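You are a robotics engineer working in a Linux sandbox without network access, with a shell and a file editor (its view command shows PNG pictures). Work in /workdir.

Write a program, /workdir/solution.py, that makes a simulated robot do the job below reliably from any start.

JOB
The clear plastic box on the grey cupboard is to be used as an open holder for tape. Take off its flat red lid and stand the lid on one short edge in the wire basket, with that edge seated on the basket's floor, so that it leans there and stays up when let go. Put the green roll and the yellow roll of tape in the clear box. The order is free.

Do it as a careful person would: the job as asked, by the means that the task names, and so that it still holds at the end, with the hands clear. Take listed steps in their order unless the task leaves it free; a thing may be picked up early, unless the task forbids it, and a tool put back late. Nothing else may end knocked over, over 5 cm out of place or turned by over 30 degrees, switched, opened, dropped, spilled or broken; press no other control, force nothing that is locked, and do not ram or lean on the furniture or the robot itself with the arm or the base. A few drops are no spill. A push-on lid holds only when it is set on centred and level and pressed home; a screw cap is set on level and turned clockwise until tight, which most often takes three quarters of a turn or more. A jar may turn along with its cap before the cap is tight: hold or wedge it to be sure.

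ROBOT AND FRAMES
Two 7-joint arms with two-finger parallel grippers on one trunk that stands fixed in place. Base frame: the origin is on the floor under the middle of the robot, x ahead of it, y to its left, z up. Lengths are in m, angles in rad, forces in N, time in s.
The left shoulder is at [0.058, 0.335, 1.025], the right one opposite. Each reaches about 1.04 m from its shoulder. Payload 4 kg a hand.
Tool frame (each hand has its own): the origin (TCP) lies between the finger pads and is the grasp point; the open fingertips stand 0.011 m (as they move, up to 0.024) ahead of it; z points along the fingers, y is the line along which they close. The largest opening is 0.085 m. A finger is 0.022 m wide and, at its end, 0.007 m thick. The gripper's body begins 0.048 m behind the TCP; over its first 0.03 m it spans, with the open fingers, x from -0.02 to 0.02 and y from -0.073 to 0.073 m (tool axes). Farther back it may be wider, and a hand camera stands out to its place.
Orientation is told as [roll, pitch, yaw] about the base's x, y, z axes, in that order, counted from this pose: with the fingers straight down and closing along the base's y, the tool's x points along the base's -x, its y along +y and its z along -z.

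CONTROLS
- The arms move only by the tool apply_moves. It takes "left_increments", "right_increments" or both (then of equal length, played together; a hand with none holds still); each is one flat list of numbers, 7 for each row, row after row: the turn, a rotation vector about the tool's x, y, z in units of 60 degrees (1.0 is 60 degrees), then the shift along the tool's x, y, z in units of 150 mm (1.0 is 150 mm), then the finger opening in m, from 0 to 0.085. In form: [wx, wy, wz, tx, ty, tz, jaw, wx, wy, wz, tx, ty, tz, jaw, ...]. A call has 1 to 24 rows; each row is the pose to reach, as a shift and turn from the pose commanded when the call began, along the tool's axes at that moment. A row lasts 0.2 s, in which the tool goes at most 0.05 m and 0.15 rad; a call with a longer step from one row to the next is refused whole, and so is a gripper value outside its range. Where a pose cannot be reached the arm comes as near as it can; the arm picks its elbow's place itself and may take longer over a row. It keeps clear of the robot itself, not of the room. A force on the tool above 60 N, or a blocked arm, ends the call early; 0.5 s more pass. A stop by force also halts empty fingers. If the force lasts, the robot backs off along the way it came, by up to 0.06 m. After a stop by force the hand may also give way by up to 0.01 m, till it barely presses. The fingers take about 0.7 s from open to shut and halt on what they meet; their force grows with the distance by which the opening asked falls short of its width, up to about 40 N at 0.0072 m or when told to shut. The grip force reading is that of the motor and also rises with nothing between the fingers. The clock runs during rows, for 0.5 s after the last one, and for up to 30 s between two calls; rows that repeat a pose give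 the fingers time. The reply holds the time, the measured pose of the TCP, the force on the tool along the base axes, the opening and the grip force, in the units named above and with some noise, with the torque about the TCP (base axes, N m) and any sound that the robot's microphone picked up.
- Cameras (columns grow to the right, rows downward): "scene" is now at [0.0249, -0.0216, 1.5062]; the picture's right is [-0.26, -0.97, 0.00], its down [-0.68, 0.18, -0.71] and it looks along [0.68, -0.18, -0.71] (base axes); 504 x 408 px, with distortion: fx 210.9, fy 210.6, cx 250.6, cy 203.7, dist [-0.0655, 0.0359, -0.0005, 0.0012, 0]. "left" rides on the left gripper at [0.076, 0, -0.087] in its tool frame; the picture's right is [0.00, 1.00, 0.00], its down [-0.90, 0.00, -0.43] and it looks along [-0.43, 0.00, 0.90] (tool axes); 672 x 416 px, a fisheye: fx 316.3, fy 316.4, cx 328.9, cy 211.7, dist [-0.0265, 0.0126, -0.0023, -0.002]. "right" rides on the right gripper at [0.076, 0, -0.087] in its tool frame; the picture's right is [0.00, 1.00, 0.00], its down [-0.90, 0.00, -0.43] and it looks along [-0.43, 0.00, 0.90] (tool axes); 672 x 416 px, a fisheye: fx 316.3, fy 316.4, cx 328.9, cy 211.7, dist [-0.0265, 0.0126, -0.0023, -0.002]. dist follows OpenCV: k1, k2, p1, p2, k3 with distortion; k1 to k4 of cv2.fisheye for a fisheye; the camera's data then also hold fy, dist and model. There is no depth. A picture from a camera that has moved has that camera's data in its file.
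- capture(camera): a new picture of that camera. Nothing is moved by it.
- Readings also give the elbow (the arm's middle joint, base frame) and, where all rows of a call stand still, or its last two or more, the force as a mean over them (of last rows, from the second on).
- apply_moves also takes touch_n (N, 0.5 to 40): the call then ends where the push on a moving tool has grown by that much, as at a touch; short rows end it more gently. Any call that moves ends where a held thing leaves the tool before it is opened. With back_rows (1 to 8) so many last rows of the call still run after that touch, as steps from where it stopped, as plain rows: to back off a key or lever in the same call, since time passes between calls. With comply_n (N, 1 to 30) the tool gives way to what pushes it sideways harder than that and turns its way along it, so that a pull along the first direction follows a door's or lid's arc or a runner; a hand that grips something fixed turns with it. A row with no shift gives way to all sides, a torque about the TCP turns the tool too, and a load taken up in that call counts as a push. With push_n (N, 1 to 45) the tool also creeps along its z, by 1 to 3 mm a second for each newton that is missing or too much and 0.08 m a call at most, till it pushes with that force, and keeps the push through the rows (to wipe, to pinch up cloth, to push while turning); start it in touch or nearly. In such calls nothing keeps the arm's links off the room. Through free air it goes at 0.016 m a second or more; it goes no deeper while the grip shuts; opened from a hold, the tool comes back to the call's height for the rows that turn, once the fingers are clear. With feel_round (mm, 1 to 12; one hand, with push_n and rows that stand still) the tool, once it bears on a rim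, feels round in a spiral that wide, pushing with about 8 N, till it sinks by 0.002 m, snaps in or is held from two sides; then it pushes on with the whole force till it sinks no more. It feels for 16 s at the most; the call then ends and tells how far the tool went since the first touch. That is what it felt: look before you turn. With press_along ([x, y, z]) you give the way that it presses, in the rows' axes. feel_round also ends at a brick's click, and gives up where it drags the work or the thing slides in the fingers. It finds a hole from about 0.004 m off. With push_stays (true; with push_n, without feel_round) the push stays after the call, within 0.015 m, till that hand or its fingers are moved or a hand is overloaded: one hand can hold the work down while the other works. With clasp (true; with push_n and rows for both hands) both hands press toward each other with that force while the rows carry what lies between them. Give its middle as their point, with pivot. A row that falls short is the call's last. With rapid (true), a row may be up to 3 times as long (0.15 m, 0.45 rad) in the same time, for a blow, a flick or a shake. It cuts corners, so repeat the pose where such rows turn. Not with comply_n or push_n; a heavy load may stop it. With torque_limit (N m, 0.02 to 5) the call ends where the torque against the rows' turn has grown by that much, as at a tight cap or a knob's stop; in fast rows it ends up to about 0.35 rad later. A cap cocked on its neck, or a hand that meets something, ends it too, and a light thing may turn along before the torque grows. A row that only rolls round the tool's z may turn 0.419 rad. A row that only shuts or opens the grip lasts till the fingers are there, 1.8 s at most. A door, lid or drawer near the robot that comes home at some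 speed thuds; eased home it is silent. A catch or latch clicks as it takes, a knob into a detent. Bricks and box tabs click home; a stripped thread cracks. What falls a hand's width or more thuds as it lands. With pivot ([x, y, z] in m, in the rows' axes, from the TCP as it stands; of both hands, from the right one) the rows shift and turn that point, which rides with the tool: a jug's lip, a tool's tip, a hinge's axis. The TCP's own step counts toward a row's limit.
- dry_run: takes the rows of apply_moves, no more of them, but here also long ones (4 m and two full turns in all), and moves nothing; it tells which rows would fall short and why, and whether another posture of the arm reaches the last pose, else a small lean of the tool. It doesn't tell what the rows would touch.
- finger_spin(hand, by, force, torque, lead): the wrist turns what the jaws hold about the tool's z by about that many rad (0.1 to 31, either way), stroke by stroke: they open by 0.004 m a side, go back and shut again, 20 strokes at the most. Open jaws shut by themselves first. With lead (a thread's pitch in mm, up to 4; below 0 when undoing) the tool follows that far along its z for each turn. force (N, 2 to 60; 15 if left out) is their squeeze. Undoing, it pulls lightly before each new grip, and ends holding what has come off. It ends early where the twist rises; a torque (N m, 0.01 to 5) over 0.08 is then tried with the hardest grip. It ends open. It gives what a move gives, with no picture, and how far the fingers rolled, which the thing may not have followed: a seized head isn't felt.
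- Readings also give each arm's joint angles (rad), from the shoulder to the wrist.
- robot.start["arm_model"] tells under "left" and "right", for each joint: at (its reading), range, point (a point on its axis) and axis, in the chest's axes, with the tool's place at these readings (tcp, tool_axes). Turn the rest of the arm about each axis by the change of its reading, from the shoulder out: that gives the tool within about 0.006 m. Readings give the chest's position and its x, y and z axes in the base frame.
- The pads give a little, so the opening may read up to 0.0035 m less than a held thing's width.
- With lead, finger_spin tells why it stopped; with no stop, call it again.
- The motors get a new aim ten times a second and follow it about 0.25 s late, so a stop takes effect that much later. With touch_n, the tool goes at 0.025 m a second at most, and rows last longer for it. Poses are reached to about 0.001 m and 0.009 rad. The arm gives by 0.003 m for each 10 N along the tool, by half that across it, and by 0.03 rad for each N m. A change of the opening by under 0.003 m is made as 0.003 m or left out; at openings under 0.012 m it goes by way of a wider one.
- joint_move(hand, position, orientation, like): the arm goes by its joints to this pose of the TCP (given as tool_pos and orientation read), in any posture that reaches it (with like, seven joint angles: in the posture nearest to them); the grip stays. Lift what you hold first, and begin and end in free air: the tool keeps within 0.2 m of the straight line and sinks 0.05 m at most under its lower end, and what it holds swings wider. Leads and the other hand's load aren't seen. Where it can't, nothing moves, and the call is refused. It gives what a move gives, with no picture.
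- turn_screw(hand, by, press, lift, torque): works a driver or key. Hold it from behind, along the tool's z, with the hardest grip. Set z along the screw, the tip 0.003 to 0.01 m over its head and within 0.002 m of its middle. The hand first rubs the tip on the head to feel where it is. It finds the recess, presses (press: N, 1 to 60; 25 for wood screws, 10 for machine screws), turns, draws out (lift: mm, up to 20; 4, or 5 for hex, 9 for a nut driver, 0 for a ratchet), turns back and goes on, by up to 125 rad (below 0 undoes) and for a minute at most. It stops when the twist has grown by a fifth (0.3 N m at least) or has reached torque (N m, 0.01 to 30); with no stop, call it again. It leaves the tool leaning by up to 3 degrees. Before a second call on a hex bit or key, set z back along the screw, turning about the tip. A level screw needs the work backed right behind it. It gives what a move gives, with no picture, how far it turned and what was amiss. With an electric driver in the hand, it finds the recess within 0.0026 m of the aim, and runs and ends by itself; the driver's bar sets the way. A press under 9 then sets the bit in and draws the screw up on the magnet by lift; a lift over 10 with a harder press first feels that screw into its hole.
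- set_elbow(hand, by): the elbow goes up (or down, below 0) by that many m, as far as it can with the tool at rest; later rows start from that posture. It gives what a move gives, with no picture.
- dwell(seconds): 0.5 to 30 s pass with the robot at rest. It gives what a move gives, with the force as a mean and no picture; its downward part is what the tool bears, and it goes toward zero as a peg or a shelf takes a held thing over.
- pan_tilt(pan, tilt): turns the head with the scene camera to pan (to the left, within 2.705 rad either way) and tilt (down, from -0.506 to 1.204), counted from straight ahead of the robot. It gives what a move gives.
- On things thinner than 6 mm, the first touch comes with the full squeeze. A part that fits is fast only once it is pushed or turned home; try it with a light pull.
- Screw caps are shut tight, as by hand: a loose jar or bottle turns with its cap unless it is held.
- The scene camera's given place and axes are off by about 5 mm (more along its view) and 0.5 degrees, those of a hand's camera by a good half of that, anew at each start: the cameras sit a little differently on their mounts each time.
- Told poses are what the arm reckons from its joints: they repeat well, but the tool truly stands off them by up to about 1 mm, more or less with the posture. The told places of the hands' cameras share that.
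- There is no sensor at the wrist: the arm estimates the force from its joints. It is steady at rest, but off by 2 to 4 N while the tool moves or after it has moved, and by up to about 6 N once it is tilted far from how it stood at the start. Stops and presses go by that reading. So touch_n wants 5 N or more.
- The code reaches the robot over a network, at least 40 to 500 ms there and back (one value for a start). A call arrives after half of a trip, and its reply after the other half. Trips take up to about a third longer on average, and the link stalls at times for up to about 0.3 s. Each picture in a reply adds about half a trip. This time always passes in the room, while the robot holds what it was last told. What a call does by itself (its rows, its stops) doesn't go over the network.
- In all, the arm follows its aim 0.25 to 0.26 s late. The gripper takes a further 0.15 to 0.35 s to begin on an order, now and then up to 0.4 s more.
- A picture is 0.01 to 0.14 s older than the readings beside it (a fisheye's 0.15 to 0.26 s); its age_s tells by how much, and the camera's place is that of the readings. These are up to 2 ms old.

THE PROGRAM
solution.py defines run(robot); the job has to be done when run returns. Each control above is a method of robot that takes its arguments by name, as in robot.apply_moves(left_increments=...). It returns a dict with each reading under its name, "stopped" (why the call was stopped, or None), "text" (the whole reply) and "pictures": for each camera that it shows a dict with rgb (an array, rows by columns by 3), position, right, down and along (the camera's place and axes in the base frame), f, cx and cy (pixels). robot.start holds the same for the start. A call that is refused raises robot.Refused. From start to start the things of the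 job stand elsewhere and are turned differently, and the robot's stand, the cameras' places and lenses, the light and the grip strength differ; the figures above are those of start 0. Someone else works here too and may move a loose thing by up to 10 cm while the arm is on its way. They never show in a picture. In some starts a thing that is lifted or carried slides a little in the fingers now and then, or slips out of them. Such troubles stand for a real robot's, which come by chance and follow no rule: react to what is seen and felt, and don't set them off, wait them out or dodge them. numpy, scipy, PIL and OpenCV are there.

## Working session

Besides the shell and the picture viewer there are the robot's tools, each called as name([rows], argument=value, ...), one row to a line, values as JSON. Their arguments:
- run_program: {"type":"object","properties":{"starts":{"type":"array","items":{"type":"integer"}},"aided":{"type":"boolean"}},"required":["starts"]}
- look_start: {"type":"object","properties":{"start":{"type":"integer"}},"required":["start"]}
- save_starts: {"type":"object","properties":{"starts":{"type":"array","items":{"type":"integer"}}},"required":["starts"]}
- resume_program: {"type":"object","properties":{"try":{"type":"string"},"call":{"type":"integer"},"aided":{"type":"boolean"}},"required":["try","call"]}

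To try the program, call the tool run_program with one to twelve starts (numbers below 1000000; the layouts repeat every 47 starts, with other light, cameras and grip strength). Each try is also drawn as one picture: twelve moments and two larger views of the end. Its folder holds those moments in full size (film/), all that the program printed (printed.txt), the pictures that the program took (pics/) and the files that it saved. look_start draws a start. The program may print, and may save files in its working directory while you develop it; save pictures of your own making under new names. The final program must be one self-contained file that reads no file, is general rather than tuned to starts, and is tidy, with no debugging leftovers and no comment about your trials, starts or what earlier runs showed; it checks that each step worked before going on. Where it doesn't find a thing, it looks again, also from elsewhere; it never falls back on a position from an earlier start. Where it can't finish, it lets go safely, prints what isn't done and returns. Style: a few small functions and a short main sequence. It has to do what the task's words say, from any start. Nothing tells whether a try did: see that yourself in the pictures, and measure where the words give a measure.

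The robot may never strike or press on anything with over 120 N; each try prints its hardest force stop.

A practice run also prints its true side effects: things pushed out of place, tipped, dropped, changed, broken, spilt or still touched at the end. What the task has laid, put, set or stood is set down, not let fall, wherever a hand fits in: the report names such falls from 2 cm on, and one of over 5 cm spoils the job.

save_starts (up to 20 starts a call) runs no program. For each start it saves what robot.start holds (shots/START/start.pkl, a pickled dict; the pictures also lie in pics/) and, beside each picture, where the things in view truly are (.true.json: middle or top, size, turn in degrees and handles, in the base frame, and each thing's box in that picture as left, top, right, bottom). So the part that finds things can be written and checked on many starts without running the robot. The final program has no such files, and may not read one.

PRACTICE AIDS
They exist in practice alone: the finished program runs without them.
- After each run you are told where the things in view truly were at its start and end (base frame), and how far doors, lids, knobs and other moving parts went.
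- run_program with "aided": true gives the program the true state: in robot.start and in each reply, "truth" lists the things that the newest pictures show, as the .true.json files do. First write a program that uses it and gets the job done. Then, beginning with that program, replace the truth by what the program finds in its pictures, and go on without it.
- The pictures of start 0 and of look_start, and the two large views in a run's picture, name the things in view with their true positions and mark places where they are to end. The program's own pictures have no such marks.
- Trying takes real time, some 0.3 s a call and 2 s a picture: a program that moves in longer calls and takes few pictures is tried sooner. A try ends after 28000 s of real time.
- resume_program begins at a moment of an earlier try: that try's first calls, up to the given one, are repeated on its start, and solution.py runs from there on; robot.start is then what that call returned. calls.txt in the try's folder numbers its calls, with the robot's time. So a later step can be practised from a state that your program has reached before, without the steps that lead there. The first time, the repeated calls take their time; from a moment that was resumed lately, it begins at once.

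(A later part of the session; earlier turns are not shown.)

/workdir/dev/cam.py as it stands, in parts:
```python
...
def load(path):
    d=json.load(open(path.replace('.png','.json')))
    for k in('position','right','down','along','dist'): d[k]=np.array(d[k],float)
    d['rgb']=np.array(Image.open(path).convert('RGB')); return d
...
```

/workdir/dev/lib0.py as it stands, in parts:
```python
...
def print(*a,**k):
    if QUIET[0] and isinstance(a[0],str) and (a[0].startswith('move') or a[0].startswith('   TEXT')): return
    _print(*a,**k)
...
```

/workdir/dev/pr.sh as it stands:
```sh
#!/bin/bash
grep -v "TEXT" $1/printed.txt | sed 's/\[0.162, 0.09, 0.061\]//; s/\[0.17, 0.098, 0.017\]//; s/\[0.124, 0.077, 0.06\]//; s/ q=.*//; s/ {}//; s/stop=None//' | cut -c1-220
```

View /workdir/start0/pics/000_scene.png

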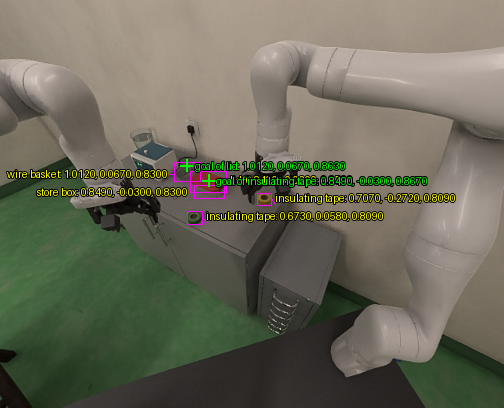

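View /workdir/sheet0.png

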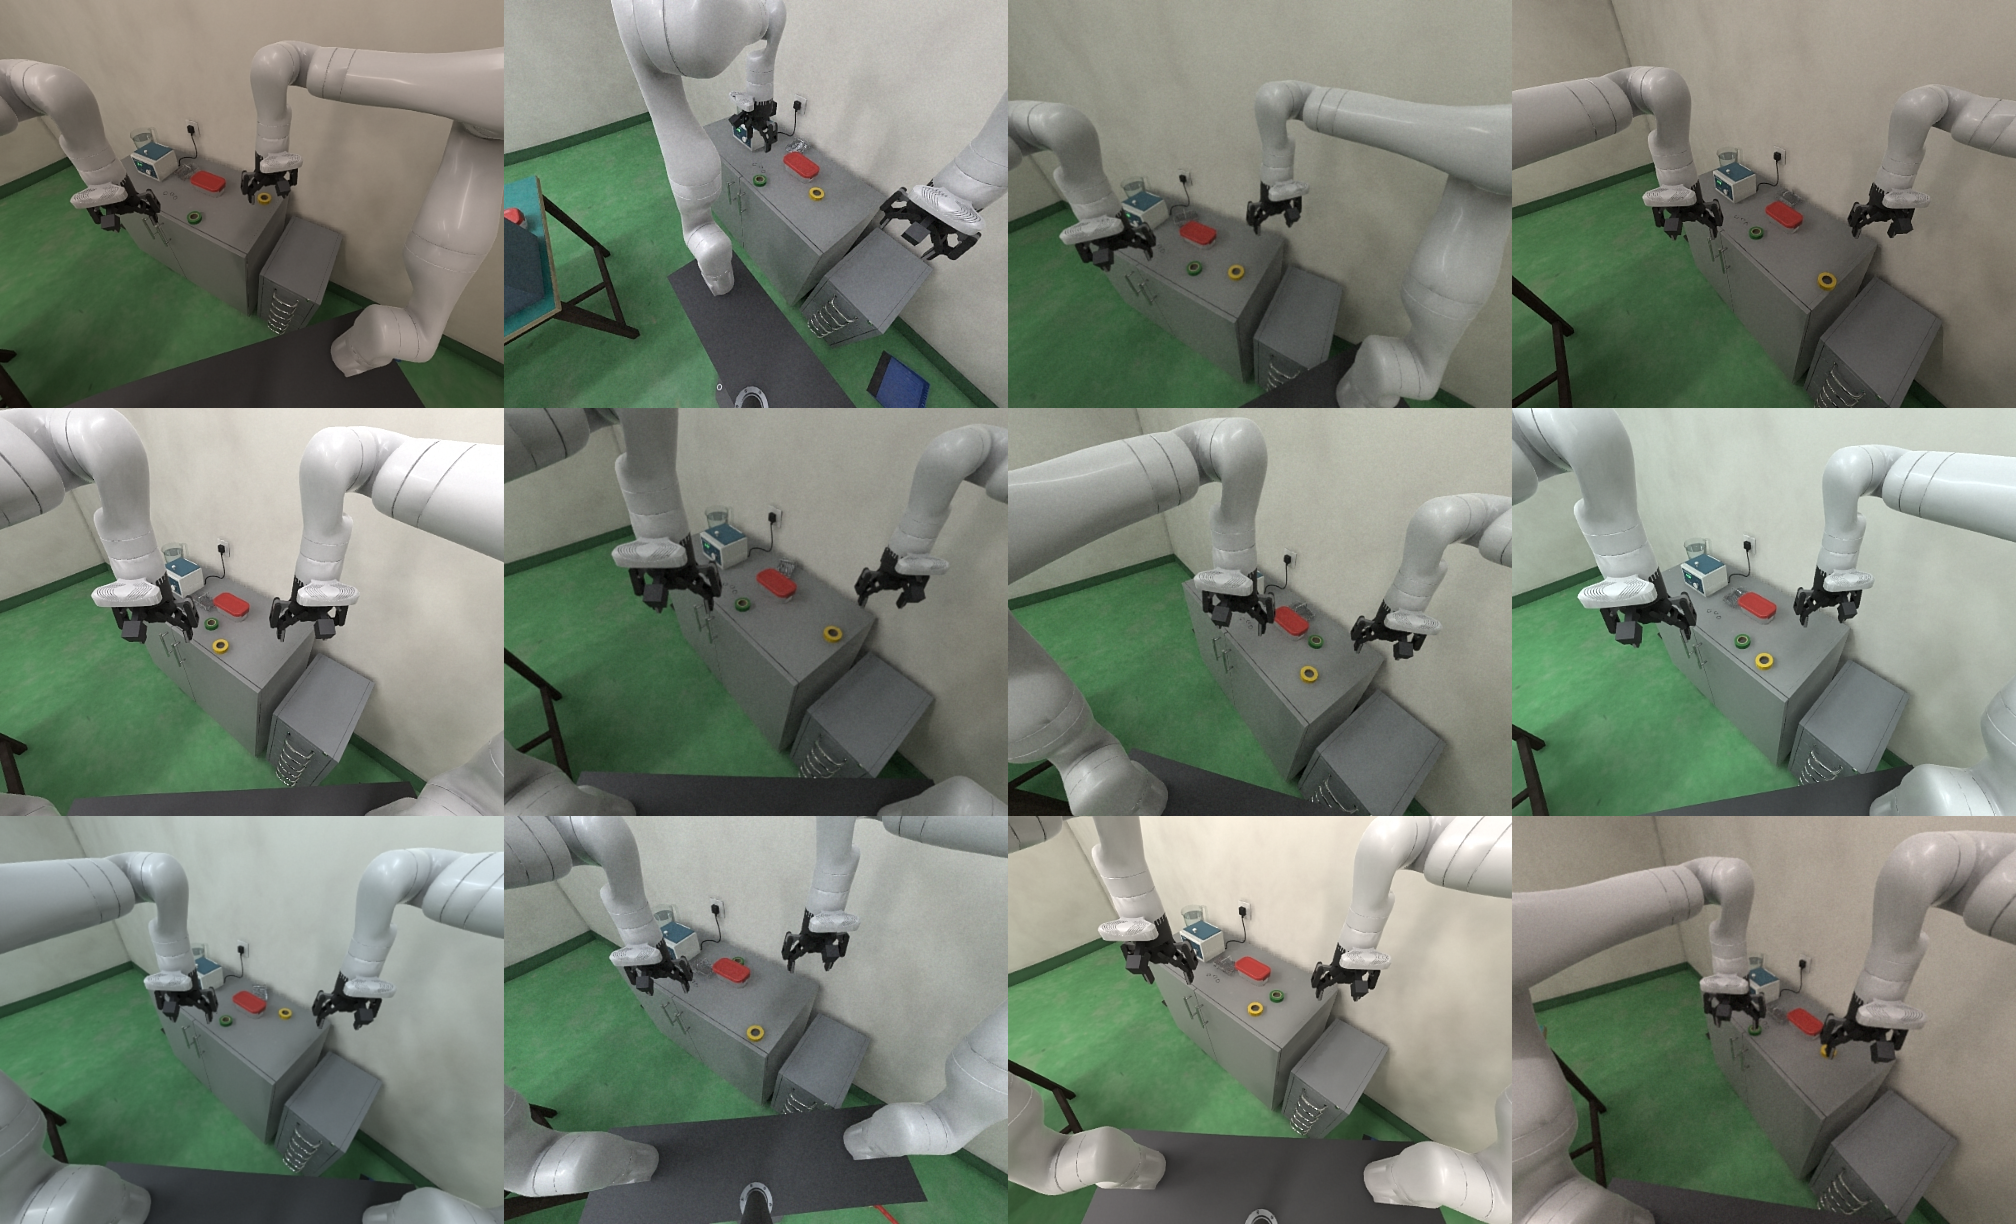

